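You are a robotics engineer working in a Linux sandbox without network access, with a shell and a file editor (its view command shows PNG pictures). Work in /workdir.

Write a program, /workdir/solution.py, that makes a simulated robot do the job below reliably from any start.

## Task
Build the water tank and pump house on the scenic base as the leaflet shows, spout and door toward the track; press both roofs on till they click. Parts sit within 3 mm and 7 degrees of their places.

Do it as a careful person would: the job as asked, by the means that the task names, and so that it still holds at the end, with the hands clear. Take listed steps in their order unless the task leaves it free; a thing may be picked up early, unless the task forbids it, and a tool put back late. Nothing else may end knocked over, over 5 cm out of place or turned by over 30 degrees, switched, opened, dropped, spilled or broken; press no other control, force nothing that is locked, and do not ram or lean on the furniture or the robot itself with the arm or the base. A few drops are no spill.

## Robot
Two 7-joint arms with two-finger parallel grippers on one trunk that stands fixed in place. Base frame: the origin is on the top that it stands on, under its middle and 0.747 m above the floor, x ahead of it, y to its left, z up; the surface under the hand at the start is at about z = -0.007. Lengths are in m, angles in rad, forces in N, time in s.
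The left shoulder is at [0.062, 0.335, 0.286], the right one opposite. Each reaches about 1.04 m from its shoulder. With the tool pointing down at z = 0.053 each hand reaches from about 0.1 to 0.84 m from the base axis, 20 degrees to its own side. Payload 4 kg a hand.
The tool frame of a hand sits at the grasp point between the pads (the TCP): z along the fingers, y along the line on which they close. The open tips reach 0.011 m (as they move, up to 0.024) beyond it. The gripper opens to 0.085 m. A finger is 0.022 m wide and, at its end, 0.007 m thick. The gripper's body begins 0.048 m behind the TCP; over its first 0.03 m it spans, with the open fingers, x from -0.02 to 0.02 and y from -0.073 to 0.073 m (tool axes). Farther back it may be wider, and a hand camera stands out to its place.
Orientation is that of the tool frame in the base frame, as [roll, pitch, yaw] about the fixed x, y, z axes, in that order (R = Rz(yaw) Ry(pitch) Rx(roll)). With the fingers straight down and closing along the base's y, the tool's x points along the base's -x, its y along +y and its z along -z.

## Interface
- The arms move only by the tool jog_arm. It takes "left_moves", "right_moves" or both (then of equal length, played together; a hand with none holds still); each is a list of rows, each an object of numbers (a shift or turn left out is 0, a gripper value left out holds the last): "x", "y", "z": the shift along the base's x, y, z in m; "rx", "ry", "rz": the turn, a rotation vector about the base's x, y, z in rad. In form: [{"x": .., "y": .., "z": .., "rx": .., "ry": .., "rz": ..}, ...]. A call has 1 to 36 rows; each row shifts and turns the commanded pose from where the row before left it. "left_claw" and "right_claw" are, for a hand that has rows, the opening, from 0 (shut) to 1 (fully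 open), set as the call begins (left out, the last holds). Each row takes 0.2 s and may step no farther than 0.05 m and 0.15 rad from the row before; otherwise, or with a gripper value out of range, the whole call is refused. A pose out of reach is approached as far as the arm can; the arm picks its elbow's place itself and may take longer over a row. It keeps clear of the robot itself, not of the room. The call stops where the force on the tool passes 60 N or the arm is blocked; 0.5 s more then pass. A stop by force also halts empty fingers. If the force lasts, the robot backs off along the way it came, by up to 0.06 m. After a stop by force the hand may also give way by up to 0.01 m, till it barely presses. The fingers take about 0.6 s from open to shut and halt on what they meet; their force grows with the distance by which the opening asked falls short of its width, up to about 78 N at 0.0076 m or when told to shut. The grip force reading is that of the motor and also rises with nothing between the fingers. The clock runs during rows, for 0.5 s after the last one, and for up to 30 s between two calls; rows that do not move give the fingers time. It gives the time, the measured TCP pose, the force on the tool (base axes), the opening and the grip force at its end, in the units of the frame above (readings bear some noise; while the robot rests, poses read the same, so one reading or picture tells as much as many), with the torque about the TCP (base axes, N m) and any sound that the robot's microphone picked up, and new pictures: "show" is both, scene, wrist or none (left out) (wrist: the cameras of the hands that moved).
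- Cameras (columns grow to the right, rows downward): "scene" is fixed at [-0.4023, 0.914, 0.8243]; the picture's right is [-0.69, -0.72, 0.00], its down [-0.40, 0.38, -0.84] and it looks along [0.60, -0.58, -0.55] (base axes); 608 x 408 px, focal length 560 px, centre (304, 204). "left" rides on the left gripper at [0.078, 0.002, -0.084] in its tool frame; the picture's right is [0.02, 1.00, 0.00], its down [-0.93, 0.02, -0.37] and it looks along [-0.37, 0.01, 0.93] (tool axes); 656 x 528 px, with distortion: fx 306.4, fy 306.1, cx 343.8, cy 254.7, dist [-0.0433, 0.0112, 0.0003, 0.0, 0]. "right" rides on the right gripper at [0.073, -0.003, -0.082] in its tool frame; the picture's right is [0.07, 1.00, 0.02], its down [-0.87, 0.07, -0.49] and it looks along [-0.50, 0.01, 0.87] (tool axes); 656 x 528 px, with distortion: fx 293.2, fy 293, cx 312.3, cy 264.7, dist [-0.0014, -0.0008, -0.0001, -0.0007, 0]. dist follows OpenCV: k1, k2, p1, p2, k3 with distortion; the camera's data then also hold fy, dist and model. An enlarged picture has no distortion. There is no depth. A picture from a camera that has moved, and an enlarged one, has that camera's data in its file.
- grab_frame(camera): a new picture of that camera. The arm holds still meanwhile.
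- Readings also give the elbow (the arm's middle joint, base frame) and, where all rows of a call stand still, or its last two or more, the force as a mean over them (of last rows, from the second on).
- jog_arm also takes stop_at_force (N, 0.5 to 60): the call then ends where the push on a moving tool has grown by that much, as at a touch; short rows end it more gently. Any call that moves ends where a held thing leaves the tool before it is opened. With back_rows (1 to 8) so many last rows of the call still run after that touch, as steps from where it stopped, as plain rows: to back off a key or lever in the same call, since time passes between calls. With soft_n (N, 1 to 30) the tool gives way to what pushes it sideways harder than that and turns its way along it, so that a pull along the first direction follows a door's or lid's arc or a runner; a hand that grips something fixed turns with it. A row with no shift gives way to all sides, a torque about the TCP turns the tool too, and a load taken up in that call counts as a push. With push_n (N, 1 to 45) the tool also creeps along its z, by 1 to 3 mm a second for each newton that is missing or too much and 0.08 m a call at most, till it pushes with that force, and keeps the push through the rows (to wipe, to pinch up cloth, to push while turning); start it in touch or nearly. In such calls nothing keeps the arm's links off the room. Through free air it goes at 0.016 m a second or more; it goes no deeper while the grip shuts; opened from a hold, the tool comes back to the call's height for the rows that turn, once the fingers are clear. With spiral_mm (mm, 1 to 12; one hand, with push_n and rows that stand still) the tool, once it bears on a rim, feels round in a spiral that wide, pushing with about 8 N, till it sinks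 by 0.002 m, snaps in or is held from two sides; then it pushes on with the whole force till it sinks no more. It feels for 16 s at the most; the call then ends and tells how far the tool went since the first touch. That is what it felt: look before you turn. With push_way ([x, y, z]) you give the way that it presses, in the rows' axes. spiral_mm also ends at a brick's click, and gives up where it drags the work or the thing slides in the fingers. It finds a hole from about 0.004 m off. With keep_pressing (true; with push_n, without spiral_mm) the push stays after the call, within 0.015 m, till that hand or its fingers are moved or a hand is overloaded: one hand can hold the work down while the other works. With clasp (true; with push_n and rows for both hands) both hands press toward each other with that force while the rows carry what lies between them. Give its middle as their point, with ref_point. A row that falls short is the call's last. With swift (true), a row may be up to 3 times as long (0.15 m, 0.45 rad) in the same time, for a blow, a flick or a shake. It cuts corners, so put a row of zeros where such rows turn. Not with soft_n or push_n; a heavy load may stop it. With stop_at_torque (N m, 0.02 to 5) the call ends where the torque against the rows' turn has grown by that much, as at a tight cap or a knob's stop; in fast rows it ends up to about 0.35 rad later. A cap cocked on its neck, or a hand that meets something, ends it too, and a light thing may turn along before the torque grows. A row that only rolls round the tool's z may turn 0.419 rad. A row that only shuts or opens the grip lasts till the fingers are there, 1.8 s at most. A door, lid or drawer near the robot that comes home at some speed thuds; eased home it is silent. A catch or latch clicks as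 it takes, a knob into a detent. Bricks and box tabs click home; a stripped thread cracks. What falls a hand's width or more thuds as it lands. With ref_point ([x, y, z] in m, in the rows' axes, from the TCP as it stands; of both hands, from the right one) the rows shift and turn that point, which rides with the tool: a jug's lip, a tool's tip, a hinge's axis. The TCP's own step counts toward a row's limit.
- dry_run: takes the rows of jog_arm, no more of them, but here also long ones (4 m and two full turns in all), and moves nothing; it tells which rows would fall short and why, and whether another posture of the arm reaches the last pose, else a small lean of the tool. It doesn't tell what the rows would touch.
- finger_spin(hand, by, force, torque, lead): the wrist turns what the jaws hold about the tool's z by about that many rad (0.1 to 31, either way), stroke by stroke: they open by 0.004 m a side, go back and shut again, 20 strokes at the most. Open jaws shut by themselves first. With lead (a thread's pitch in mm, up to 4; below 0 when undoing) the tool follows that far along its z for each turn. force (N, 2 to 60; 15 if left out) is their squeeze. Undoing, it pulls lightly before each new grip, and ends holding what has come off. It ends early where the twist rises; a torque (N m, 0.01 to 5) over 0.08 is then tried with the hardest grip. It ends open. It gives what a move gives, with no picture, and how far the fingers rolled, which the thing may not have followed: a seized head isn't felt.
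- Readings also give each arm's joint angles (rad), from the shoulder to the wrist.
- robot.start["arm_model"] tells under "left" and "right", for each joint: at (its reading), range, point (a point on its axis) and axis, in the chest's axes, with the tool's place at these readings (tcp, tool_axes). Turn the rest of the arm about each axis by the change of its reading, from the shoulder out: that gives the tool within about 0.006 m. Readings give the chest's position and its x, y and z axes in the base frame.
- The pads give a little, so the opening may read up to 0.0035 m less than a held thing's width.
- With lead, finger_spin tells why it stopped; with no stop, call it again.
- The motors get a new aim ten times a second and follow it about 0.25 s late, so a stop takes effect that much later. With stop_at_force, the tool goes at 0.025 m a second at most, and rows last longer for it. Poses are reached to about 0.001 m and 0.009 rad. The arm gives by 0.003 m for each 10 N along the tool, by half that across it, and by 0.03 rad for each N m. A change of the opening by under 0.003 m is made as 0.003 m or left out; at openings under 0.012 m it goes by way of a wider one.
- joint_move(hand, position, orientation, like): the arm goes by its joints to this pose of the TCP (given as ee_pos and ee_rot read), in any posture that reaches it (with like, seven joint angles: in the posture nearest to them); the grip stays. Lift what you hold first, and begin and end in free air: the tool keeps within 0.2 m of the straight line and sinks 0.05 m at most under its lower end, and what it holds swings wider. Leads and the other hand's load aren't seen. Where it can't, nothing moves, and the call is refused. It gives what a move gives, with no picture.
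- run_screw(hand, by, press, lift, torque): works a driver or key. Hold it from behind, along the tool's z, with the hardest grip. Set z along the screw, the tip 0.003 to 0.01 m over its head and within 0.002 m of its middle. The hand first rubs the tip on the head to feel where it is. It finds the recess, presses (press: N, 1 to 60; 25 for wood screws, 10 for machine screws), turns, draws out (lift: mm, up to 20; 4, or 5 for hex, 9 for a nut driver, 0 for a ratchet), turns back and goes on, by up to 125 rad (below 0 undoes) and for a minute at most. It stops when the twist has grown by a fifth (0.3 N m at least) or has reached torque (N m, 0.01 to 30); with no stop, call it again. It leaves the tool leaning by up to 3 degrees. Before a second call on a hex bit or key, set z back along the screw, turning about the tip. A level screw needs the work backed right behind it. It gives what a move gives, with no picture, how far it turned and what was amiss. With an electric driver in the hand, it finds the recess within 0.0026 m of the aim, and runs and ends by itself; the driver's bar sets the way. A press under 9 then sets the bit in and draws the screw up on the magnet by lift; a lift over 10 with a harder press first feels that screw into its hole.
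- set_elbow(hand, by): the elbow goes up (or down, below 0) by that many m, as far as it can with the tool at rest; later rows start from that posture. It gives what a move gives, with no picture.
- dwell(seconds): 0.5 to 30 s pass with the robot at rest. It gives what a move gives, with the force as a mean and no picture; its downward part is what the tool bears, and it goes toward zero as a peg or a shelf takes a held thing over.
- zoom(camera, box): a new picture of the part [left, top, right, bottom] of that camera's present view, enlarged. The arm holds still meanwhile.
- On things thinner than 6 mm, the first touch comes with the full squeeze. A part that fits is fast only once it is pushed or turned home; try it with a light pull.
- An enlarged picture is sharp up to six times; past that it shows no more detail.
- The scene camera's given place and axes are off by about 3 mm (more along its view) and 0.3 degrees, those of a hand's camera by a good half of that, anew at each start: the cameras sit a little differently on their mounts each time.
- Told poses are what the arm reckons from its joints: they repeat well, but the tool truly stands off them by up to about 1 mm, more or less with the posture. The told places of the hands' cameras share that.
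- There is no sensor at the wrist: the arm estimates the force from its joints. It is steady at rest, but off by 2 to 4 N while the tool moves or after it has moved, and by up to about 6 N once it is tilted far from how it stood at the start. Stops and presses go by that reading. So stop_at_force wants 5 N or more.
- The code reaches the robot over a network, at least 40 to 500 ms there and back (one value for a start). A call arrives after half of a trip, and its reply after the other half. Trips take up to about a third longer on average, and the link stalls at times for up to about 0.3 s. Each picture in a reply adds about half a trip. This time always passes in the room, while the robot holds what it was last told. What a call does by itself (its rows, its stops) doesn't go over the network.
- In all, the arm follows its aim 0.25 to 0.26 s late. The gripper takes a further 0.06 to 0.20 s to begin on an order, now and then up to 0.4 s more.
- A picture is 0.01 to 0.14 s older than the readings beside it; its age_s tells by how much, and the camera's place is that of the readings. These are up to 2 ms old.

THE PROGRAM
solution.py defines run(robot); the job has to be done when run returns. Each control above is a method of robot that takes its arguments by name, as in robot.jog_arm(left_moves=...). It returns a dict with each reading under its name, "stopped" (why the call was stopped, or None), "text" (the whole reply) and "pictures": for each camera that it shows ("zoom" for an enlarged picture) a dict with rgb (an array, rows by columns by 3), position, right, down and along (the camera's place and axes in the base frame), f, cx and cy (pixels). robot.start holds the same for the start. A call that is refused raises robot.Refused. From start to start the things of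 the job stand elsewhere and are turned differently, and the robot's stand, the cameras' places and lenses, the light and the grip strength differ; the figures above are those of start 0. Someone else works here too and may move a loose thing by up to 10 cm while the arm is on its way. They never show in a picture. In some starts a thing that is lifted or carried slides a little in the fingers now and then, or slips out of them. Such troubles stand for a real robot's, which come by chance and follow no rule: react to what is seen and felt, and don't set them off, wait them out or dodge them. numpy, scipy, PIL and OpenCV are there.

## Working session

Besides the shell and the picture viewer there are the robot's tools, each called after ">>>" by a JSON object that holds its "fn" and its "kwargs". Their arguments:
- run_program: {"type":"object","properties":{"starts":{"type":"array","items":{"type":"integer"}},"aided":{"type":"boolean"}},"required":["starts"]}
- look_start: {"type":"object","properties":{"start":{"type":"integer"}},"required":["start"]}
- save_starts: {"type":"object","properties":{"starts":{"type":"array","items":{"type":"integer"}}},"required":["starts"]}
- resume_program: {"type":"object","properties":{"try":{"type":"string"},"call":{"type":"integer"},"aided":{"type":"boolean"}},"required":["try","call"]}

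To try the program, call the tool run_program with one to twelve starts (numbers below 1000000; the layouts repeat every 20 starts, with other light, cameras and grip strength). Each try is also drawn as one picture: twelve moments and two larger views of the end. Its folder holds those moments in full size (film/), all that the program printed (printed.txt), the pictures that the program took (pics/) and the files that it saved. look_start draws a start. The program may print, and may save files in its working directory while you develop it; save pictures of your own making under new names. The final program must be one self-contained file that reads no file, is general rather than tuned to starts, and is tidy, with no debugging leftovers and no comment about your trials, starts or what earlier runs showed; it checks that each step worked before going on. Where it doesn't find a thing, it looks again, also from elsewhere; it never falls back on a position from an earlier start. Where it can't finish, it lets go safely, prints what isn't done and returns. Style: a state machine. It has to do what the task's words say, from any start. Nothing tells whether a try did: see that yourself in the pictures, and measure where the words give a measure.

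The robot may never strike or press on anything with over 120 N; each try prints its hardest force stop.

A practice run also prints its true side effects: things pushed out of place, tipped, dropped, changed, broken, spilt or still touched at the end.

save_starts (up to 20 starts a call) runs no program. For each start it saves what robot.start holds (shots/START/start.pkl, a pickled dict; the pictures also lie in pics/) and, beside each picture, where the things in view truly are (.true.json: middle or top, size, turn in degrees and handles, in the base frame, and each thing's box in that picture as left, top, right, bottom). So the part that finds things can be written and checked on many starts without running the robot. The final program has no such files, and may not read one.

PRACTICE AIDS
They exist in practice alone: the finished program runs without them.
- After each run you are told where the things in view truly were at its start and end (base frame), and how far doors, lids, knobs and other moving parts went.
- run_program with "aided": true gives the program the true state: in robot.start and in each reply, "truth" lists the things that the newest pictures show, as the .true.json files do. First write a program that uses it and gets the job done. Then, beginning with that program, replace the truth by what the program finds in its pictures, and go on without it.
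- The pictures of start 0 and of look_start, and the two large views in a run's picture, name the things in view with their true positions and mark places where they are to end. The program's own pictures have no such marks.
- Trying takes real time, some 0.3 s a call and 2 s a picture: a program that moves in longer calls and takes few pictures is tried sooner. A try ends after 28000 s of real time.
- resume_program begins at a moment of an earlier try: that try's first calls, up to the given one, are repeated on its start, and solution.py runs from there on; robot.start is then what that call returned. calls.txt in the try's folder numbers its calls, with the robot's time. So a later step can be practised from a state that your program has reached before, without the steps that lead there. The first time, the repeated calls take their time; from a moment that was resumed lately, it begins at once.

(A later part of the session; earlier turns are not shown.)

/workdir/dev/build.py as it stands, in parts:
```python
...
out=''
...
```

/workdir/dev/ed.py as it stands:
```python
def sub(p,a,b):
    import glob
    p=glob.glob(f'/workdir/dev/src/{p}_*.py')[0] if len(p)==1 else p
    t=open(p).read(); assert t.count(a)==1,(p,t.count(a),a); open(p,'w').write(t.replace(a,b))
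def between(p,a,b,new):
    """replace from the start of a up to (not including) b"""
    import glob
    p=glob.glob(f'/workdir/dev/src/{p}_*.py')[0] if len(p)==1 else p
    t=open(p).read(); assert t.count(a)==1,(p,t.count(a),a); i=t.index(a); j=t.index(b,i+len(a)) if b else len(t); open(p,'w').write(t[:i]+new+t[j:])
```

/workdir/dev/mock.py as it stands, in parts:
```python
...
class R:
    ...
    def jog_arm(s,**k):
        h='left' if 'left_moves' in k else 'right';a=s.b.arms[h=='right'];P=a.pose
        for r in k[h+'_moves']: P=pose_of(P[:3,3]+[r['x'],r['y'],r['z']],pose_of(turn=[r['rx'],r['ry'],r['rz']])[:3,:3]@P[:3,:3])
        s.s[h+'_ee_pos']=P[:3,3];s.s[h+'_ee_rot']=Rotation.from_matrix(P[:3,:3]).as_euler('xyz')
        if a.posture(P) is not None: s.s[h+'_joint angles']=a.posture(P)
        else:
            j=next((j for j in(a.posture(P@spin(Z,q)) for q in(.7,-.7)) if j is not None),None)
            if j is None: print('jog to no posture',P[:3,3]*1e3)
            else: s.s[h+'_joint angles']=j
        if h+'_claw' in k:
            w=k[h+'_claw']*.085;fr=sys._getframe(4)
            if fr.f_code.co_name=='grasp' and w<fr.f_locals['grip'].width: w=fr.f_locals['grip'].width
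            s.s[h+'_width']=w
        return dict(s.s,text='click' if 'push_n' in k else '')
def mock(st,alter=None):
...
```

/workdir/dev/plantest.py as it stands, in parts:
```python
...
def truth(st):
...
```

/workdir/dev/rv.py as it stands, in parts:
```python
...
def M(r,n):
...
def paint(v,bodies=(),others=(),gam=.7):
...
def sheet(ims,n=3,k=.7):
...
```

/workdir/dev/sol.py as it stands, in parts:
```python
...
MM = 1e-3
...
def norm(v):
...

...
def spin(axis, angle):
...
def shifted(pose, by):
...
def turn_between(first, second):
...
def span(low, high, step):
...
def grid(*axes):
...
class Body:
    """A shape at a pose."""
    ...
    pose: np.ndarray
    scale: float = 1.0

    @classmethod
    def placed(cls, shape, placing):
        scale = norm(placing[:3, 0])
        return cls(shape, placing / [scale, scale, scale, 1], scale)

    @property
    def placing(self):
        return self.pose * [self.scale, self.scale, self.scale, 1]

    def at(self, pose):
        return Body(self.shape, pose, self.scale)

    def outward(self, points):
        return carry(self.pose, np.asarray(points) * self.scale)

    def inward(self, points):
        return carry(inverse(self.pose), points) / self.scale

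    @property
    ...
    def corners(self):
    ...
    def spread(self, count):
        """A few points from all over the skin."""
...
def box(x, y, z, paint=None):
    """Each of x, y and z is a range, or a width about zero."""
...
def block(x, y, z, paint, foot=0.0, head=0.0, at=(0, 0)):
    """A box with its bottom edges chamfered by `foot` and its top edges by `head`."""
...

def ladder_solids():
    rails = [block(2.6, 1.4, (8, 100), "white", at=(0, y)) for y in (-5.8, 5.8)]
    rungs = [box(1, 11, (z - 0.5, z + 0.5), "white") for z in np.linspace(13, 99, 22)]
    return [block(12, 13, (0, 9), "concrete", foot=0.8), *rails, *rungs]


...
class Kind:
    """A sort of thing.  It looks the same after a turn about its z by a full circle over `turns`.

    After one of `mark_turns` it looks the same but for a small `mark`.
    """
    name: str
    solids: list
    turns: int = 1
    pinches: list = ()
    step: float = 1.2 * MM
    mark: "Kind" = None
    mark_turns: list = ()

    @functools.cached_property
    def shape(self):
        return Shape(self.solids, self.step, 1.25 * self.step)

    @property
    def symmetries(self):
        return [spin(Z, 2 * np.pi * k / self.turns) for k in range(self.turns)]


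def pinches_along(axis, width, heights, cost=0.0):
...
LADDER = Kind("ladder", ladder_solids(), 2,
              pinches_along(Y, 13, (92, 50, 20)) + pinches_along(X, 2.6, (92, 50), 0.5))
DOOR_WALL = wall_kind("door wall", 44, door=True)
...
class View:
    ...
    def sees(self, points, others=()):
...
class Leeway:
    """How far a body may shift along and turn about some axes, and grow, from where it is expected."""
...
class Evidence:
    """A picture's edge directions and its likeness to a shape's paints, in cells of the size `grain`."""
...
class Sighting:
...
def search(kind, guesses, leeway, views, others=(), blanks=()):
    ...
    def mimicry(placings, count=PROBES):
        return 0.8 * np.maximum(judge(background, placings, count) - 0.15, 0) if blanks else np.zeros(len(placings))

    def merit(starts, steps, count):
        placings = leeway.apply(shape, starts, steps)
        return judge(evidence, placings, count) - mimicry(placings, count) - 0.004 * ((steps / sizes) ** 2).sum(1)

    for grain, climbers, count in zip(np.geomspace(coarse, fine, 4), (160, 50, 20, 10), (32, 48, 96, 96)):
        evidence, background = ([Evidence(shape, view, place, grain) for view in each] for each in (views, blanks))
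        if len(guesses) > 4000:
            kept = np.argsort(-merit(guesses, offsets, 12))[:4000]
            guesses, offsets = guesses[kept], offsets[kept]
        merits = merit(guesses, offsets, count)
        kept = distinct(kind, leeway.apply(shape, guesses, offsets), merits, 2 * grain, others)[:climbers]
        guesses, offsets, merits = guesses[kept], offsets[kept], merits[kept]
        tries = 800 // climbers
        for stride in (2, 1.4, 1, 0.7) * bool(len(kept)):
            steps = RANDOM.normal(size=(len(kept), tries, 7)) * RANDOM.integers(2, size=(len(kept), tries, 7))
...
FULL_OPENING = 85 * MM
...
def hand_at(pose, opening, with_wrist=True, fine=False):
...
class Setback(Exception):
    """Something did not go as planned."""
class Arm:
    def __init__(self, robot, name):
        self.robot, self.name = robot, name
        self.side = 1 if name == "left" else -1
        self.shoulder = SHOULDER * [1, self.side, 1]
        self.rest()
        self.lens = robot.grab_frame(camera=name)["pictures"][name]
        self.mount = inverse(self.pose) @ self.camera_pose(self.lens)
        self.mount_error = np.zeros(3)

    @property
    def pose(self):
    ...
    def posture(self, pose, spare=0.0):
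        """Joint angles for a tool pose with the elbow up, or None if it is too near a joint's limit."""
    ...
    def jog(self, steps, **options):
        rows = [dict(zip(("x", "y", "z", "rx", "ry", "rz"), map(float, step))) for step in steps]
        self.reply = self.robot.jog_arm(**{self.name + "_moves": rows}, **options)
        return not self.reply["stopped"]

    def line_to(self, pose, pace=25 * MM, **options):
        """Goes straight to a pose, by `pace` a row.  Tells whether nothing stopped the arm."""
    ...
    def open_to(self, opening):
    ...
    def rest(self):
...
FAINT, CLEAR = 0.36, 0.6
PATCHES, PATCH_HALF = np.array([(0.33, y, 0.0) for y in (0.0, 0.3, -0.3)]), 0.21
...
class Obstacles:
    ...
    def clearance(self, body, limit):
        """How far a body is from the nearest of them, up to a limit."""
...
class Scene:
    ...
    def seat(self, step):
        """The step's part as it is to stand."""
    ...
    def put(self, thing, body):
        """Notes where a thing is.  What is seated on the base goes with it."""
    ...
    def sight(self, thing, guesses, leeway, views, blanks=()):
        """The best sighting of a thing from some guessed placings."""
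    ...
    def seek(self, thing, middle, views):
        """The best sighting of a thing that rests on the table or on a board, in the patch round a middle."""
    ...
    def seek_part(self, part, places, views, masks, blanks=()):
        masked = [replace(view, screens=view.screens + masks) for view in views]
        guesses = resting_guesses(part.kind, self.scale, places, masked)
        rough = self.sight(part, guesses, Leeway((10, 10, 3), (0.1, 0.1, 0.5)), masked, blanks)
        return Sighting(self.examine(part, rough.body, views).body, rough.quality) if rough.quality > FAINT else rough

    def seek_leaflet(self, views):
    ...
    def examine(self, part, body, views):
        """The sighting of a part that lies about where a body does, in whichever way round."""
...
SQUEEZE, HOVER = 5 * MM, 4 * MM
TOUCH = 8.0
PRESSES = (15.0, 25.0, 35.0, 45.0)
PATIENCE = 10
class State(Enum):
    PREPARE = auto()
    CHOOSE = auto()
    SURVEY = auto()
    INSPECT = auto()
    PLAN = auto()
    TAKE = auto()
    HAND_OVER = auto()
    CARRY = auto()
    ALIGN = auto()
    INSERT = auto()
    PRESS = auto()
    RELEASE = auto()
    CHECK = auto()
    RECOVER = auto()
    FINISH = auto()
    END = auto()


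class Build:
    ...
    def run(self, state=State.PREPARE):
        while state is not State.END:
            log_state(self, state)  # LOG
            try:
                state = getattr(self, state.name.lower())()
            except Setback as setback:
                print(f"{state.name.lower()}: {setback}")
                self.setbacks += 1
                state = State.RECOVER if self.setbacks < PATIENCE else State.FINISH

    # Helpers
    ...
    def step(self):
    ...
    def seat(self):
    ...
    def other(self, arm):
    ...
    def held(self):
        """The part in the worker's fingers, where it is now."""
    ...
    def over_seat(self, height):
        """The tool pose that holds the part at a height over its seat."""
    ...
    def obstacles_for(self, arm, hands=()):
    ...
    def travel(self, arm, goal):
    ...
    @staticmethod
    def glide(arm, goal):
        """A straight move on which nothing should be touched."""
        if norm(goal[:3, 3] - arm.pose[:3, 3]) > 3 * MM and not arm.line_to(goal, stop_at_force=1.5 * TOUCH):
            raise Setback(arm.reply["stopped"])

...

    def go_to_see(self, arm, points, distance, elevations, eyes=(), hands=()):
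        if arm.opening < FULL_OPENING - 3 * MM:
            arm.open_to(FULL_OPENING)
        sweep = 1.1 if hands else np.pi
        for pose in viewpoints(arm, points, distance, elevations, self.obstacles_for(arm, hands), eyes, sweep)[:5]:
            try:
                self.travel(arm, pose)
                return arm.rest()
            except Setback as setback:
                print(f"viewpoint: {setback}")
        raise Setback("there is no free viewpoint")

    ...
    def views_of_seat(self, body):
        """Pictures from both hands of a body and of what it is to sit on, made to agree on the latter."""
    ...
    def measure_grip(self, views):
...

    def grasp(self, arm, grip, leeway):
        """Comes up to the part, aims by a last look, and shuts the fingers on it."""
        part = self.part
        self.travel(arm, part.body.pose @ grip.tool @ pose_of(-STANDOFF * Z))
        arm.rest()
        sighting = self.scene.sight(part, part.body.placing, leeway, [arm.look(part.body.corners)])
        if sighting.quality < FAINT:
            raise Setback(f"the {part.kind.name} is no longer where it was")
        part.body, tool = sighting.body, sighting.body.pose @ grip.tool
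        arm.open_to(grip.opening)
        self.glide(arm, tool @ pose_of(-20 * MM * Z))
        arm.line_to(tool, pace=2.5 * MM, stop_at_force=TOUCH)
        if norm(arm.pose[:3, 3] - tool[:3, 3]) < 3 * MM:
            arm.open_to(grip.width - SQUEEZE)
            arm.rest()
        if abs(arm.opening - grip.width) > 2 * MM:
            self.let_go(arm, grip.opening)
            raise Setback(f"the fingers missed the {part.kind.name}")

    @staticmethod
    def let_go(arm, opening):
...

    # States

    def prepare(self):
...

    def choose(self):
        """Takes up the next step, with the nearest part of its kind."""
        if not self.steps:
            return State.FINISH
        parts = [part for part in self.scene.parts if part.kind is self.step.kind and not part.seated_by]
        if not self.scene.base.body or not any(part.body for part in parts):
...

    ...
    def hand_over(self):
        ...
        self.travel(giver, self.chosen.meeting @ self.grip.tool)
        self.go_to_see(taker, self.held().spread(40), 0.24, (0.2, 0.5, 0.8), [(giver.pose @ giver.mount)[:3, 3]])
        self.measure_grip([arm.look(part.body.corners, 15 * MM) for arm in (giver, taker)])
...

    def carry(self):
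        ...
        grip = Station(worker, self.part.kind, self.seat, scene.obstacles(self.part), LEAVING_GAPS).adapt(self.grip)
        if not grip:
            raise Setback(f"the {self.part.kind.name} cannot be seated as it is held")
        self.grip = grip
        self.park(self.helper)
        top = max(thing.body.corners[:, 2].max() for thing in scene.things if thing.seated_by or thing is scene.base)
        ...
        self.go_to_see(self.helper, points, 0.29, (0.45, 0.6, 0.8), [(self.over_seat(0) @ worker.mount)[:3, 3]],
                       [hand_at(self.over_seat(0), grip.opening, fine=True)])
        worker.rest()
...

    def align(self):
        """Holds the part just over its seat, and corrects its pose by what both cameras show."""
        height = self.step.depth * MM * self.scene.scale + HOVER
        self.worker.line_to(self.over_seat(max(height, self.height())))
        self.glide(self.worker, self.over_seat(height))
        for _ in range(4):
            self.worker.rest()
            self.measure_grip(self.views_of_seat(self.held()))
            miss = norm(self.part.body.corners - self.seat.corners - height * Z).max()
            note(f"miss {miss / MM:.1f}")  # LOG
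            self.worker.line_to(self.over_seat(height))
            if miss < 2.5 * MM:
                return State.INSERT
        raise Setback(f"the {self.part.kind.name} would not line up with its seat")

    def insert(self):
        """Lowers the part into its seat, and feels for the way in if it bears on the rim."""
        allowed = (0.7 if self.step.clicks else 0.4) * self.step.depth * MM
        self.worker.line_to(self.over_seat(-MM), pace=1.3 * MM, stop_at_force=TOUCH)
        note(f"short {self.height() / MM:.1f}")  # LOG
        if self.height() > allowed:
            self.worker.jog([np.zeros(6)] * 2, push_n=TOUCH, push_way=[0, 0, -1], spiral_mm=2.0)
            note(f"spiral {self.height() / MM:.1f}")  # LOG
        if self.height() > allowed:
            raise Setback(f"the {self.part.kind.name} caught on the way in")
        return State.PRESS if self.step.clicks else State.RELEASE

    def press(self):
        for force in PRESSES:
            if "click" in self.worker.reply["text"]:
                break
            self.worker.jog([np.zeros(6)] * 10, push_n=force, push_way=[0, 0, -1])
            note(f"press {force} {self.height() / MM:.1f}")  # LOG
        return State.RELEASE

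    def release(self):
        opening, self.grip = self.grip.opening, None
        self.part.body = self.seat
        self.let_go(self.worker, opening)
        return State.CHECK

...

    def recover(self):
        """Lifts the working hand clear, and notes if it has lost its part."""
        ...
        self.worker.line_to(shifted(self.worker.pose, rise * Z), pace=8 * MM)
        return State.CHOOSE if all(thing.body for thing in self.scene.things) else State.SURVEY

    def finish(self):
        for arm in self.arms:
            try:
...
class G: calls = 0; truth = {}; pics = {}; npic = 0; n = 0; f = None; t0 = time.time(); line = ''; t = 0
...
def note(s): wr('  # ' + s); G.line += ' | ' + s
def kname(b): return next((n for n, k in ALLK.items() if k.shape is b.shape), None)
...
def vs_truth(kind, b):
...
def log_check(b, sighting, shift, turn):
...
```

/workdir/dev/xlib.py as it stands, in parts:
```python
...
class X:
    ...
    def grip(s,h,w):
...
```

```bash
cd /workdir && sed -n 300,470p runs/009_start1/log.txt | cut -c1-190
```

```text
    254 jog l  left_claw=0.66 -> [382.6  75.  163.6] F[ 0.9 -0.8  0.5] w55.7 g0   
  m110 register tank platform g1 p82+1 q=0.58 moved [0.2 0.6 0.1] [0. 0. 0.] err [0.4 0.3 0.8] yaw 0.1 tilt 0/0
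  m111 register tank platform g1 p83+1 q=0.61 moved [-1.4  0.8 -1.2] [-0. -0.  0.] err [-1.2  0.5 -0.4] yaw 0.1 tilt 0/0
  m112 sight water tank g1 p82+2 q=0.84 moved [ 0.5  0.1 -0. ] [-0.1  0.   0.9] err [ 0.7 -0.4  1.4] yaw 0.0 tilt 0/0
  # check q0.84 [ 0.5  0.1 -0. ] 0.9
SUM water tank | l c0.2 w52+12 z29 o0 t0 | miss 3.2 | miss 0.6 | short -0.1 | check q0.84 [ 0.5  0.1 -0. ] 0.9
CHOOSE call 257 t=504 real=488 round roof
INSPECT call 257 t=504 real=488 round roof
    258 joi r   -> [ 380.  -400.1  280.8] F[ 1.1  1.9 -0.4] w85.1 g0   
    259 jog l  left_claw=1.00 -> [382.6  75.  163.6] F[ 0.9 -0.9  0.5] w85.1 g0   
    260 joi l   -> [374.7 234.4 165.1] F[ 1.  -1.2  0.6] w85.1 g0   
    263 joi l   -> [395.5 200.7 165.1] F[-0.9 -0.9 -0.5] w85.1 g0   
  m113 sight round roof g24 p84+2 q=0.74 0.73  err [-0.1  0.1 -0.7] yaw 10.4 tilt 0/0
  m114 sight tank parts board g1 p86+1 q=0.76 0.76 moved [1.2 0.7 0.1] [-0.  0. -0.] err [ 1.9  0.9 -0.7] yaw -0.2 tilt 0/0
PLAN call 266 t=525 real=503 round roof
  # l c0.1 w14+12 z19 o0 t0
TAKE call 266 t=525 real=503 round roof
    267 joi l   -> [379.6 216.6  89.7] F[ 0.7 -1.7  0.2] w85.1 g0   
  m115 sight round roof g1 p87+1 q=0.78 moved [ 0.5 -0.   1.5] [ 0.2 -0.  -0.2] err [0.4 0.1 0.8] yaw 10.1 tilt 0/0
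    270 jog l  left_claw=0.30 -> [379.7 216.5  89.5] F[ 0.5 -1.6  0.2] w25.5 g0   
    271 jog l [  0.8  -0.4 -23.6] stop_at_force=12.00 -> [380.7 215.8  65.8] F[ 0.7 -1.8  1.1] w25.5 g0   
    272 jog l [ -0.3   0.3 -19.9] stop_at_force=8.00 -> [381.2 216.   45.8] F[ 0.4 -1.6 -0.2] w25.5 g0   
    273 jog l  left_claw=0.10 -> [380.9 216.   45.6] F[ 0.4 -1.9  0.1] w13.2 g32   
    275 jog l [ 0.  0. 40.] stop_at_force=12.00 -> [380.6 215.9  85.7] F[ 0.3 -2.8  2. ] w13.2 g33   
CARRY call 275 t=543 real=516 round roof
    276 jog l [ 0.  0. 90.] stop_at_force=12.00 -> [380.7 216.  176. ] F[ 0.9 -0.9 -0.7] w13.2 g33   
    277 joi l   -> [383.5  73.9 180.2] F[-1.6 -0.8  1. ] w13.2 g33   
    278 joi r   -> [368.  -73.1 257.1] F[ 1.   0.5 -0.6] w85.1 g0   
  m116 sight scenic base g1 p89+1 q=0.60 0.60 0.60 moved [-3.  -0.1 -0. ] [-0.  0.  0.] err [-1.3  0.2  0.6] yaw 0.1 tilt 0/0
  m117 sight round roof g1 p88+2 q=0.75 0.75 moved [-0.2  0.2 -0.2] [ 0.2 -0.3  0.9] err [ 0.6 -0.4  0.2] yaw 11.1 tilt 0/0
ALIGN call 282 t=555 real=533 round roof
    283 jog l [-3.2 -0.2  0. ]  -> [380.2  74.3 181.3] F[0.6 1.9 1.5] w13.2 g33   
    284 jog l [  0.5  -0.1 -16.4] stop_at_force=12.00 -> [380.3  74.1 164.1] F[-0.4 -1.7  1.9] w13.2 g32   
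  m118 register water tank g1 p90+1 q=0.66 moved [ 3.5 -0.4  0.5] [ 0.  0. -0.] err [ 0.6 -0.9  1.9] yaw -0.9 tilt 0/0
  m119 register water tank g1 p91+1 q=0.73 moved [ 1.8  0.8 -1.2] [-0.  0. -0.] err [-1.   0.4  0.2] yaw -0.9 tilt 0/0
  m120 sight round roof g1 p90+2 q=0.76 moved [ 0.2 -0.3  1. ] [-0.1  0.2  0.5] err [ 0.3 -1.3  1.3] yaw -10.8 tilt 0/0
  # miss 3.8
    288 jog l [ 3.4 -0.  -0.2]  -> [384.4  74.2 164.4] F[ 0.4 -2.5 -1.1] w13.2 g33   
  m121 register water tank g1 p92+1 q=0.58 moved [-0.4  0.8 -1. ] [0. 0. 0.] err [ 0.3 -0.1  0.9] yaw -0.9 tilt 0/0
  m122 register water tank g1 p93+1 q=0.72 moved [-1.6  1.1 -1.6] [-0.  0. -0.] err [-1.   0.2  0.3] yaw -0.9 tilt 0/0
  m123 sight round roof g1 p92+2 q=0.77 moved [-0.4 -0.3 -0.6] [-0.1 -0.2  0.8] err [-0.2 -0.7  1.2] yaw -9.9 tilt 0/1
  # miss 0.7
    292 jog l [-0.4  0.5 -0.1]  -> [384.   74.2 163.9] F[ 0.7 -2.5 -0.4] w13.2 g33   
INSERT call 292 t=569 real=547 round roof
    293 jog l [ -0.1   0.7 -10.8] stop_at_force=8.00 -> [383.7  75.1 155.3] F[ 0.4 -1.3  5.4] w13.2 g33   
  # short 1.2
PRESS call 293 t=572 real=551 round roof
    294 jog l  push_n=15.00 -> [384.4  74.  154. ] F[ 0.  -1.5 12.8] w13.2 g33 heard: snap  {'heard': 'snap'}
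  # press 15.0 -0.1
    295 jog l  push_n=25.00 -> [385.6  73.4 150.7] F[-1.3  0.3 24.2] w13.2 g32   
  # press 25.0 -3.4
    296 jog l  push_n=35.00 -> [385.7  72.2 150.3] F[-1.5 -0.7 33.8] w13.2 g32   
  # press 35.0 -3.8
    297 jog l  push_n=45.00 -> [386.2  71.3 149.8] F[-3.7 -1.1 44.5] w13.2 g32   
  # press 45.0 -4.3
RELEASE call 297 t=583 real=570 round roof
    298 jog l  left_claw=0.22 -> [385.6  71.5 150.7] F[ 1.5  0.5 -1.1] w18.8 g0   
    299 jog l [-0.5  0.5 45. ]  -> [383.   76.1 174.1] F[ 1.2 -1.9  0.5] w18.8 g0   
CHECK call 299 t=587 real=575 round roof
    300 jog l  left_claw=0.59 -> [383.   76.1 173.8] F[ 1.3 -1.8  0.3] w50.1 g0   
  m124 register water tank g1 p94+1 q=0.44 moved [ 4.  -4.2  0.2] [ 0. -0.  0.] err [ 5.3 -3.3  1.1] yaw 0.1 tilt 0/0
  m125 register water tank g1 p95+1 q=0.68 moved [-1.9 -0.2 -1.1] [ 0.  0. -0.] err [-0.7  0.7 -0.2] yaw 0.1 tilt 0/0
  m126 sight round roof g1 p94+2 q=0.63 0.62 0.59 moved [0.1 0.3 0.1] [ 0.4  0.2 -0.9] err [ 5.5 -2.3  0.5] yaw -8.3 tilt 0/0
  # check q0.63 [0.1 0.3 0.1] 1.0
SUM round roof | l c0.1 w14+12 z19 o0 t0 | miss 3.8 | miss 0.7 | short 1.2 | press 15.0 -0.1 | press 25.0 -3.4 | press 35.0 -3.8 | press 45.0 -4.3 | check q0.63 [0.1 0.3 0.1] 1.0
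CHOOSE call 303 t=588 real=579 ladder
INSPECT call 303 t=588 real=579 ladder
    304 joi r   -> [ 380.7 -400.   280.4] F[ 3.5  1.4 -0.2] w85.1 g0   
    305 jog l  left_claw=1.00 -> [383.   76.1 173.8] F[ 1.3 -2.   0.4] w84.8 g0   
    306 jog l [ 0.   0.  16.1] stop_at_force=12.00 -> [382.7  76.3 189.7] F[ 2.1 -1.3 -0.6] w84.8 g0   
    307 joi l   -> [469.9 175.6 189.7] F[ 1.8 -1.6  1.2] w84.8 g0   
    308 jog l [ -0.   -0.  -44.8] stop_at_force=12.00 -> [469.6 175.5 144.8] F[ 1.1 -2.3  0.2] w84.8 g0   
    311 joi l   -> [502.4 138.1 199.6] F[ 2.3 -2.2  1.6] w84.8 g0   
  m127 sight ladder g24 p96+2 q=0.52 0.52 0.51  err [ 209.7 -101.8  -56.3] yaw 85.7 tilt 85/0
  m128 sight tank parts board g1 p98+1 q=0.78 0.78 moved [-1.6 -0.5 -0.5] [-0.  0.  0.] err [ 0.3  0.3 -1.2] yaw -0.2 tilt 0/0
PLAN call 314 t=617 real=599 ladder
RECOVER call 314 t=617 real=613 ladder
    316 jog l [0.  0.  0.5]  -> [502.2 138.1 199.5] F[ 1.9 -2.4  1.5] w84.8 g0   
CHOOSE call 316 t=636 real=622 ladder
INSPECT call 316 t=636 real=622 ladder
    317 joi l   -> [492.8 153.1 150.3] F[ 1.2 -1.3 -0.4] w84.8 g0   
    320 joi l   -> [521.9 218.6 233.8] F[ 0.3 -1.9  1.7] w84.8 g0   
  m129 sight ladder g24 p99+2 q=0.48 0.48 0.48  err [ 210.2 -104.6  -59.1] yaw 85.7 tilt 89/0
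  m130 sight scenic base g1 p101+1 q=0.64 0.64 0.52 moved [-6.3  3.4 -0.4] [-0.   0.  -0.2] err [-0.5 -0.3 -0. ] yaw -0.1 tilt 0/0
  m131 sight gabled roof g1 p101+1 q=0.70 0.69 moved [ 1.5 -2.   0.3] [-0.   0.  -0.6] err [ 0.9 -1.7  1. ] yaw -0.3 tilt 1/0
PLAN call 323 t=654 real=638 ladder
RECOVER call 323 t=654 real=647 ladder
    325 jog l   -> [522.  218.4 234.3] F[ 0.4 -0.7  2.2] w84.8 g0   
CHOOSE call 325 t=669 real=654 ladder
INSPECT call 325 t=669 real=654 ladder
    326 joi l   -> [507.3 188.3 189.5] F[ 1.7 -1.9  1. ] w84.8 g0   
    329 joi l   -> [502.8 137.  194.4] F[-0.5 -2.3  0.8] w84.8 g0   
  m132 sight ladder g24 p102+2 q=0.40 0.39 0.38  err [ 213.4 -105.3  -51.3] yaw 86.3 tilt 89/0
RECOVER call 332 t=681 real=665 ladder
```

```bash
cd /workdir/dev && python build.py && cat > /tmp/a.py <<'E'
import sys; sys.path.insert(0,'/workdir/dev')
from rv import *
def truthbody(m,kind,scale):
    t=m.truth[kind.name][0];P=spin(Z,np.radians(t['yaw']));P[:3,3]=t['centre']-P[:3,:3]@(kind.shape.corners.min(0)+kind.shape.corners.max(0))/2*scale
    return Body(kind.shape,P,scale)
if __name__=='__main__':
  ims=[]
  for r,n in (('008_start1',22),('009_start1',23),('009_start2',30)):
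    m=M(r,n);print(m.kind.name,len(m.views),[s.quality for s in m.found]);tb=truthbody(m,LADDER,m.others[0].scale)
    vs=[v for v in m.views if v.sees(tb.spread(20)).mean()>.5]
    ims+=[paint(v,[]) for v in vs[:2]]
  sheet(ims,3,.8)
E
python /tmp/a.py; grep -n "ladder" ../runs/009_start1/log.txt | head -8 | cut -c1-200;  grep -n "ladder" ../runs/009_start2/log.txt | head -30 | cut -c1-200
```

```text
1930 lines
ladder 8 [np.float64(0.4706593290695612), np.float64(0.46628508312830197), np.float64(0.43660246504601913)]
ladder 8 [np.float64(0.6608137230865205), np.float64(0.6334682464546778), np.float64(0.6324355920879591)]
ladder 8 [np.float64(0.7665453010056409), np.float64(0.7618479716786621), np.float64(0.6593357764982039)]
41:  m23 sight ladder g30000 p12+8 q=0.66 0.63 0.63  err [ 212.4 -105.1  -51.1] yaw 68.4 tilt 95/0
42:  m24 sight ladder g24 p12+8 q=0.52 0.49 0.48  err [ 209.9 -104.3  -54. ] yaw 84.5 tilt 85/0
161:  m68 sight ladder g1 p52+1 q=0.46 0.45 0.45 moved [-1.9  0.5 -0.2] [-0.  -0.   0.6] err [ 208.  -103.8  -54.2] yaw 85.1 tilt 85/0
215:  m86 sight ladder g1 p64+1 q=0.51 0.51 0.50 moved [ 1.5 -3.3  0.3] [ 0.  -0.  -0.5] err [ 209.5 -107.1  -53.9] yaw 84.6 tilt 85/0
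263:  m100 sight ladder g1 p74+1 q=0.58 0.57 moved [-2.6  4.6 -0.3] [ 0.   0.  -1.1] err [ 207.  -102.5  -54.2] yaw 83.4 tilt 85/0
365:CHOOSE call 303 t=588 real=579 ladder
366:INSPECT call 303 t=588 real=579 ladder
373:  m127 sight ladder g24 p96+2 q=0.52 0.52 0.51  err [ 209.7 -101.8  -56.3] yaw 85.7 tilt 85/0
49:  m30 sight ladder g30000 p12+8 q=0.77 0.76 0.66  err [-2.2  0.8 -2.2] yaw -0.8 tilt 0/0
50:  m31 sight ladder g24 p12+8 q=0.75 0.75 0.75  err [-2.2  0.7  0.4] yaw -0.3 tilt 0/0
70:  m46 sight ladder g1 p30+1 q=0.73 0.72 moved [ 2.6 -0.2  0. ] [ 0.  -0.  -0.4] err [0.4 0.5 0.4] yaw -0.7 tilt 0/0
119:  m61 sight ladder g1 p40+1 q=0.64 0.64 0.64 moved [-1.2  0.4  0. ] [ 0.   0.  -0.9] err [-0.9  1.   0.4] yaw -1.6 tilt 0/0
175:  m81 sight ladder g1 p52+1 q=0.66 0.66 0.65 moved [-0.7  0.9 -0. ] [-0.   0.  -0.8] err [-1.6  1.9  0.4] yaw -2.4 tilt 0/0
278:  m112 sight ladder g1 p74+1 q=0.72 0.72 0.66 moved [-0.4 -2.1  0.1] [ 0.  -0.   0.1] err [-0.9 -0.2  0.5] yaw -2.3 tilt 0/0
384:CHOOSE call 306 t=529 real=568 ladder
385:INSPECT call 306 t=529 real=568 ladder
390:  m143 sight ladder g24 p96+2 q=0.66 0.64 0.64  err [0.3 1.5 0.4] yaw -0.0 tilt 1/0
393:PLAN call 315 t=545 real=581 ladder
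395:TAKE call 315 t=545 real=581 ladder
397:  m146 sight ladder g1 p99+1 q=0.80 0.80 0.79 moved [-0.5 -0.6  0.2] [-0.  -0.1 -0.1] err [-0.2  0.9  0.6] yaw -0.1 tilt 1/0
403:CARRY call 324 t=562 real=593 ladder
409:  m148 sight ladder g1 p100+2 q=0.70 0.68 0.68 moved [ 0.4 -1.7 -0.5] [ 0.1 -0.1 -0.5] err [-0.7 -1.2 -0.3] yaw -0.7 tilt 0/1
410:ALIGN call 332 t=574 real=610 ladder
415:  m151 sight ladder g1 p102+2 q=0.79 0.78 0.78 moved [-0.1  0.6  0.2] [-0.8 -0.1  1.3] err [-0.4 -1.   0.2] yaw 0.5 tilt 1/2
420:  m154 sight ladder g1 p104+2 q=0.80 0.79 0.79 moved [ 0.  -0.6 -0. ] [0.9 0.1 0.5] err [-0.4 -1.   0.1] yaw 1.4 tilt 1/1
423:INSERT call 342 t=591 real=628 ladder
426:RELEASE call 343 t=594 real=631 ladder
429:CHECK call 345 t=597 real=635 ladder
433:  m157 sight ladder g1 p106+2 q=0.80 0.80 0.80 moved [ 0.1 -0.6  0.2] [0.5 0.1 0.1] err [-0.1 -0.6  0.1] yaw 1.0 tilt 1/0
435:SUM ladder | l c1.1 w13+12 z85 o5 t0 | miss 3.2 | miss 1.6 | short 0.1 | check q0.80 [ 0.1 -0.6  0.2] 0.6
```

View /tmp/o.png

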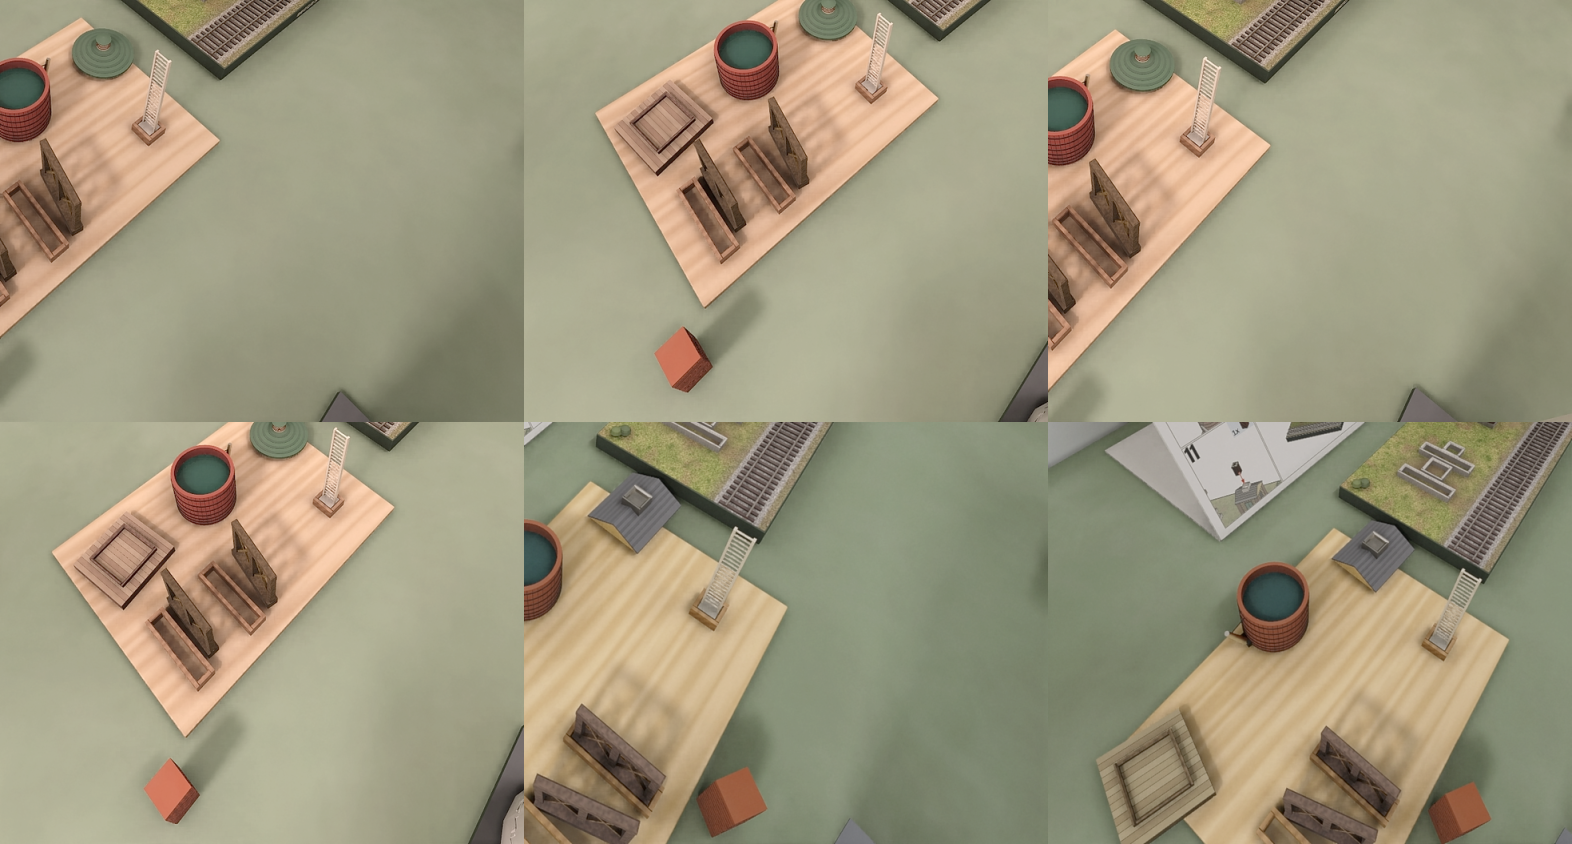

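```bash
cd /workdir/dev && python - <<'E'
from ed import *
sub('b','''def ladder_solids():
    rails = [block(2.6, 1.4, (8, 100), "white", at=(0, y)) for y in (-5.8, 5.8)]
    rungs = [box(1, 11, (z - 0.5, z + 0.5), "white") for z in np.linspace(13, 99, 22)]
    return [block(12, 13, (0, 9), "concrete", foot=0.8), *rails, *rungs]
''','''def ladder_solids(blurred=False):
    rails = [block(2.6, 1.4, (8, 100), "white", at=(0, y)) for y in (-5.8, 5.8)]
    rungs = [box(1, 11, (z - 0.5, z + 0.5), "white") for z in np.linspace(13, 99, 22)]
    foot = block(12, 13, (0, 9), "concrete", foot=0.8)
    return [foot, box(2.6, 13, (8, 100), "white")] if blurred else [foot, *rails, *rungs]
''')
sub('b','''    After one of `mark_turns` it looks the same but for a small `mark`.
''','''    After one of `mark_turns` it looks the same but for a small `mark`.  From afar it may look like a `sketch`.
''')
sub('b','''    mark_turns: list = ()
''','''    mark_turns: list = ()
    sketch: "Kind" = None
''')
sub('b','''pinches_along(X, 2.6, (92, 50), 0.5))''','''pinches_along(X, 2.6, (92, 50), 0.5),
              sketch=Kind("pale strip", ladder_solids(blurred=True)))''')
sub('d','''        evidence, background = ([Evidence(shape, view, place, grain) for view in each] for each in (views, blanks))
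''','''        look = kind.sketch.shape if kind.sketch and grain > 1.2 * fine else shape
        evidence, background = ([Evidence(look, view, place, grain) for view in each] for each in (views, blanks))
''')
E
python build.py; cat > /tmp/b.py <<'E'
import sys; sys.path.insert(0,'/workdir/dev'); sys.path.insert(0,'/tmp')
from a import *
def scene_of(m):
    S=Scene()
    for o in m.others:
        t=next(t for t in S.things if t.kind.shape is o.shape and not t.body); S.put(t,o)
    return S
def bare(m): return [replace(v,screens=[s for s in v.screens if not kname(s)]) for v in m.views]
if __name__=='__main__':
  for r,n in (('008_start1',22),('009_start1',23),('009_start2',30)):
    m=M(r,n);S=scene_of(m);G.truth=m.truth;L=next(t for t in S.parts if t.kind is LADDER)
    sol.log=lambda tag,kind,ss,*a:print('   ',[round(s.quality,2) for s in ss],vs_truth(kind,ss[0].body))
    for k in range(3):
        t=time.time();s=S.seek(L,PATCHES[1],bare(m));print(r,'%.2f'%s.quality,'%.0fs'%(time.time()-t))
E
python /tmp/b.py | sed 's/np.float64//g'
```

```text
1934 lines
    [(0.64), (0.63), (0.33)] err [ 0.08 -0.23  0.28] yaw -0.7 tilt 0/0
    [(0.65), (0.65), (0.63)] err [ 0.08 -0.23  0.28] yaw -0.7 tilt 0/0
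008_start1 0.64 4s
    [(0.65), (0.58), (0.58)] err [ 0.09 -0.23  0.27] yaw -0.7 tilt 0/0
    [(0.65), (0.65), (0.65)] err [ 0.08 -0.23  0.28] yaw -0.7 tilt 0/0
008_start1 0.65 4s
    [(0.65), (0.65), (0.4)] err [ 0.09 -0.23  0.27] yaw -0.7 tilt 0/0
    [(0.65), (0.65), (0.65)] err [ 0.08 -0.23  0.28] yaw -0.7 tilt 0/0
008_start1 0.65 4s
    [(0.64), (0.62), (0.58)] err [ 0.08 -0.25 -0.26] yaw -1.0 tilt 0/0
    [(0.64), (0.64), (0.64)] err [ 0.09 -0.24 -0.26] yaw -1.0 tilt 0/0
009_start1 0.64 4s
    [(0.64), (0.3), (0.26)] err [ 0.08 -0.24 -0.26] yaw -1.0 tilt 0/0
    [(0.64), (0.64), (0.64)] err [ 0.09 -0.25 -0.26] yaw -1.0 tilt 0/0
009_start1 0.64 4s
    [(0.64), (0.35), (0.3)] err [ 0.08 -0.24 -0.26] yaw -1.0 tilt 0/0
    [(0.64), (0.64), (0.64)] err [ 0.09 -0.25 -0.26] yaw -1.0 tilt 0/0
009_start1 0.64 4s
    [(0.66), (0.6), (0.59)] err [-2.06  0.51 -0.31] yaw -0.3 tilt 0/0
    [(0.66), (0.63), (0.62)] err [-2.07  0.52 -0.28] yaw -0.2 tilt 0/0
009_start2 0.66 4s
    [(0.66), (0.61), (0.51)] err [-2.06  0.51 -0.31] yaw -0.2 tilt 0/0
    [(0.66), (0.66)] err [-2.07  0.52 -0.28] yaw -0.2 tilt 0/0
009_start2 0.66 4s
    [(0.66), (0.61)] err [-2.07  0.52 -0.31] yaw -0.3 tilt 0/0
    [(0.66), (0.66), (0.66)] err [-2.07  0.52 -0.28] yaw -0.2 tilt 0/0
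009_start2 0.66 4s
```

```bash
cd /workdir/dev && python - <<'E'
from ed import *
sub('f','''        return Sighting(self.examine(part, rough.body, views).body, rough.quality) if rough.quality > FAINT else rough
''','''        exact = self.examine(part, rough.body, views) if rough.quality > FAINT else rough
        return Sighting(exact.body, min(exact.quality, rough.quality))
''')
sub('e','''        self.mount_error = np.zeros(3)
''','''        self.mount_error = np.zeros(3)
        self.heard_click = False
''')
sub('e','''        return not self.reply["stopped"]
''','''        self.heard_click |= any(sound in str(self.reply.get("heard")) for sound in ("click", "snap"))
        return not self.reply["stopped"]
''')
sub('e','''    @property
    def hand(self):''','''    @property
    def eye(self):
        return (self.pose @ self.mount)[:3, 3]

    @property
    def hand(self):''')
sub('h','[(giver.pose @ giver.mount)[:3, 3]]','[giver.eye]')
sub('h','PRESSES = (15.0, 25.0, 35.0, 45.0)','PRESSES = (18.0, 28.0, 38.0, 48.0)')
between('h','    def align(self):','    def recover(self):','''    def align(self):
        """Holds the part just over its seat, and corrects its pose by what both cameras show."""
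        height = self.step.depth * MM * self.scene.scale + HOVER
        self.glide(self.worker, self.over_seat(max(height, self.height())))
        self.glide(self.worker, self.over_seat(height))
        for _ in range(4):
            self.worker.rest()
            self.measure_grip(self.views_of_seat(self.held()))
            miss = norm(self.part.body.corners - self.seat.corners - height * Z).max()
            note(f"miss {miss / MM:.1f}")  # LOG
            self.glide(self.worker, self.over_seat(height), least=0.0)
            if miss < 2.5 * MM:
                return State.INSERT
        raise Setback(f"the {self.part.kind.name} would not line up with its seat")

    def insert(self):
        """Lowers the part into its seat, and feels for the way in if it bears on the rim."""
        allowed = (0.7 if self.step.clicks else 0.4) * self.step.depth * MM
        self.worker.heard_click = False
        self.worker.line_to(self.over_seat(-MM), pace=1.3 * MM, stop_at_force=TOUCH)
        note(f"short {self.height() / MM:.1f}")  # LOG
        if self.height() > allowed:
            self.worker.jog([np.zeros(6)] * 2, push_n=TOUCH, push_way=[0, 0, -1], spiral_mm=2.0)
            note(f"spiral {self.height() / MM:.1f}")  # LOG
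        if self.height() > allowed:
            raise Setback(f"the {self.part.kind.name} caught on the way in")
        return State.PRESS if self.step.clicks else State.RELEASE

    def press(self):
        """Presses a roof down, harder each time, till it clicks."""
        for force in PRESSES:
            if not self.worker.heard_click:
                self.worker.line_to(shifted(self.worker.pose, -25 * MM * Z), pace=0.7 * MM, stop_at_force=force)
                note(f"press {force} {self.height() / MM:.1f}")  # LOG
        if not self.worker.heard_click:
            raise Setback(f"the {self.part.kind.name} did not click")
        return State.RELEASE

    def release(self):
        opening, self.grip = self.grip.opening, None
        self.part.body = self.seat
        self.let_go(self.worker, opening)
        return State.CHECK

    def check(self):
        """Looks whether the part sits in its place, and from elsewhere if it does not seem to."""
        self.worker.open_to(max(self.worker.opening, 50 * MM))
        self.worker.rest()
        if not self.sits_in_place():
            for arm in (self.worker, self.helper):
                self.go_to_see(arm, self.seat.spread(40), 0.26, (0.6, 0.8), [self.other(arm).eye], sweep=1.1)
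            if not self.sits_in_place():
                raise Setback(f"the {self.part.kind.name} does not sit in its place")
        self.part.seated_by, self.part.body = self.step, self.seat
        self.steps.pop(0)
        self.setbacks = 0
        return State.CHOOSE

    def set_down(self):
        """Lays the held part on a free spot of the table."""
        arm, obstacles, room = self.worker, self.obstacles_for(self.worker), 20 * MM
        movers = [self.held(), hand_at(arm.pose, self.grip.opening)]
        drop = min(body.corners[:, 2].min() for body in movers) - self.scene.table - room - MM
        for by in sorted(grid(span(-0.2, 0.2, 0.02), span(-0.3, 0.3, 0.02), [-drop]), key=norm):
            if (arm.posture(shifted(arm.pose, by)) is not None
                    and all(obstacles.clearance(body.at(shifted(body.pose, by)), room) >= room for body in movers)):
                self.travel(arm, shifted(arm.pose, by))
                break
        self.lower_and_let_go()
        return State.CHOOSE

''')
sub('h','''    def go_to_see(self, arm, points, distance, elevations, eyes=(), hands=()):
        if arm.opening < FULL_OPENING - 3 * MM:
            arm.open_to(FULL_OPENING)
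        sweep = 1.1 if hands else np.pi
''','''    def go_to_see(self, arm, points, distance, elevations, eyes=(), hands=(), sweep=np.pi):
        if arm.opening < FULL_OPENING - 3 * MM:
            arm.open_to(FULL_OPENING)
''')
sub('h','''[hand_at(self.over_seat(0), grip.opening, fine=True)])''','''[hand_at(self.over_seat(0), grip.opening, fine=True)], sweep=1.1)''')
sub('h','''    def glide(arm, goal):''','''    def glide(arm, goal, least=3 * MM):''')
sub('h','''> 3 * MM and not arm.line_to(goal''','''> least and not arm.line_to(goal''')
sub('h','''    def grasp(self, arm, grip, leeway):''','''    def sits_in_place(self):
        try:
            views = self.views_of_seat(self.seat)
        except Setback:
            return False
        sighting = self.scene.sight(self.part, self.seat.placing, Leeway(1.5, 0.04), views)
        self.part.body = sighting.body
        shift, turn = sighting.body.middle - self.seat.middle, turn_between(self.seat.pose, sighting.body.pose)
        log_check(self, sighting, shift, turn)  # LOG
        return sighting.quality > FAINT and norm(shift) < 1.8 * MM and norm(turn) < np.radians(4.5)

    def grasp(self, arm, grip, leeway):''')
sub('h','''    # States
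''','''    def lower_and_let_go(self):
        """Lowers the held part till it bears on whatever is under it."""
        while (drop := self.held().corners[:, 2].min() - self.scene.table) > 0:
            goal = shifted(self.worker.pose, -min(drop + 2 * MM, 50 * MM) * Z)
            if not self.worker.line_to(goal, pace=1.5 * MM, stop_at_force=TOUCH):
                break
        self.held()
        opening, self.grip = self.grip.opening, None
        self.let_go(self.worker, opening)

    # States
''')
sub('h','''    RECOVER = auto()
''','''    SET_DOWN = auto()
    RECOVER = auto()
''')
sub('h','''        if not grip:
            raise Setback(f"the {self.part.kind.name} cannot be seated as it is held")
''','''        if not grip:
            self.setbacks += 1
            return State.SET_DOWN
''')
sub('h','''                self.setbacks += 1
                state = State.RECOVER if self.setbacks < PATIENCE else State.FINISH
''','''                self.setbacks += 1
                state = State.RECOVER
''')
sub('h','''        if not self.steps:
            return State.FINISH
        parts =''','''        if not self.steps or self.setbacks >= PATIENCE:
            return State.FINISH
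        parts =''')
sub('h','''        return State.CHOOSE if all(thing.body for thing in self.scene.things) else State.SURVEY

    def finish(self):
''','''        if self.grip and self.setbacks in (PATIENCE // 2, PATIENCE):
            return State.SET_DOWN
        if self.setbacks >= PATIENCE:
            return State.FINISH
        return State.CHOOSE if all(thing.body for thing in self.scene.things) else State.SURVEY

    def finish(self):
        if self.grip:
            self.lower_and_let_go()
''')
E
python build.py verbose=1 setbacks=4 && timeout 280 python mock.py 0 1 2>&1 | tail
```

```text
1985 lines
  File "/workdir/dev/mock.py", line 46, in mock
    b.run()
    ~~~~~^^
  File "/workdir/dev/sol.py", line 1518, in run
    log_state(self, state)  # LOG
    ~~~~~~~~~^^^^^^^^^^^^^
  File "/workdir/dev/sol.py", line 1942, in log_state
    if time.time() - G.t0 > CFG.get('limit', 3000) or (state is State.RECOVER and b.setbacks >= CFG.get('setbacks', 99)): raise KeyboardInterrupt
                                                                                                                          ^^^^^^^^^^^^^^^^^^^^^^^
KeyboardInterrupt
```

```bash
cd /workdir/dev && sed -i "s/text='click' if 'push_n' in k else ''/text='',**({'heard':'snap'} if k.get('stop_at_force',0)>15 else {})/" mock.py && timeout 280 python mock.py 0 2>&1 | tail -5
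```

```text
end wall | r c3.5 w4+12 z23 o0 t0 | miss 0.0 | short -1.0 | check q0.80 [0. 0. 0.] 0.0
gabled roof | r c0.0 w17+12 z17 o0 t0 | miss 0.0 | short -1.0 | press 18.0 -26.0 | check q0.80 [0. 0. 0.] 0.0
chimney | r c0.0 w13+12 z10 o0 t0 | miss 0.0 | short -1.0 | check q0.80 [0. 0. 0.] 0.0
The water tank and the pump house are built.
0 16s 542 157
```

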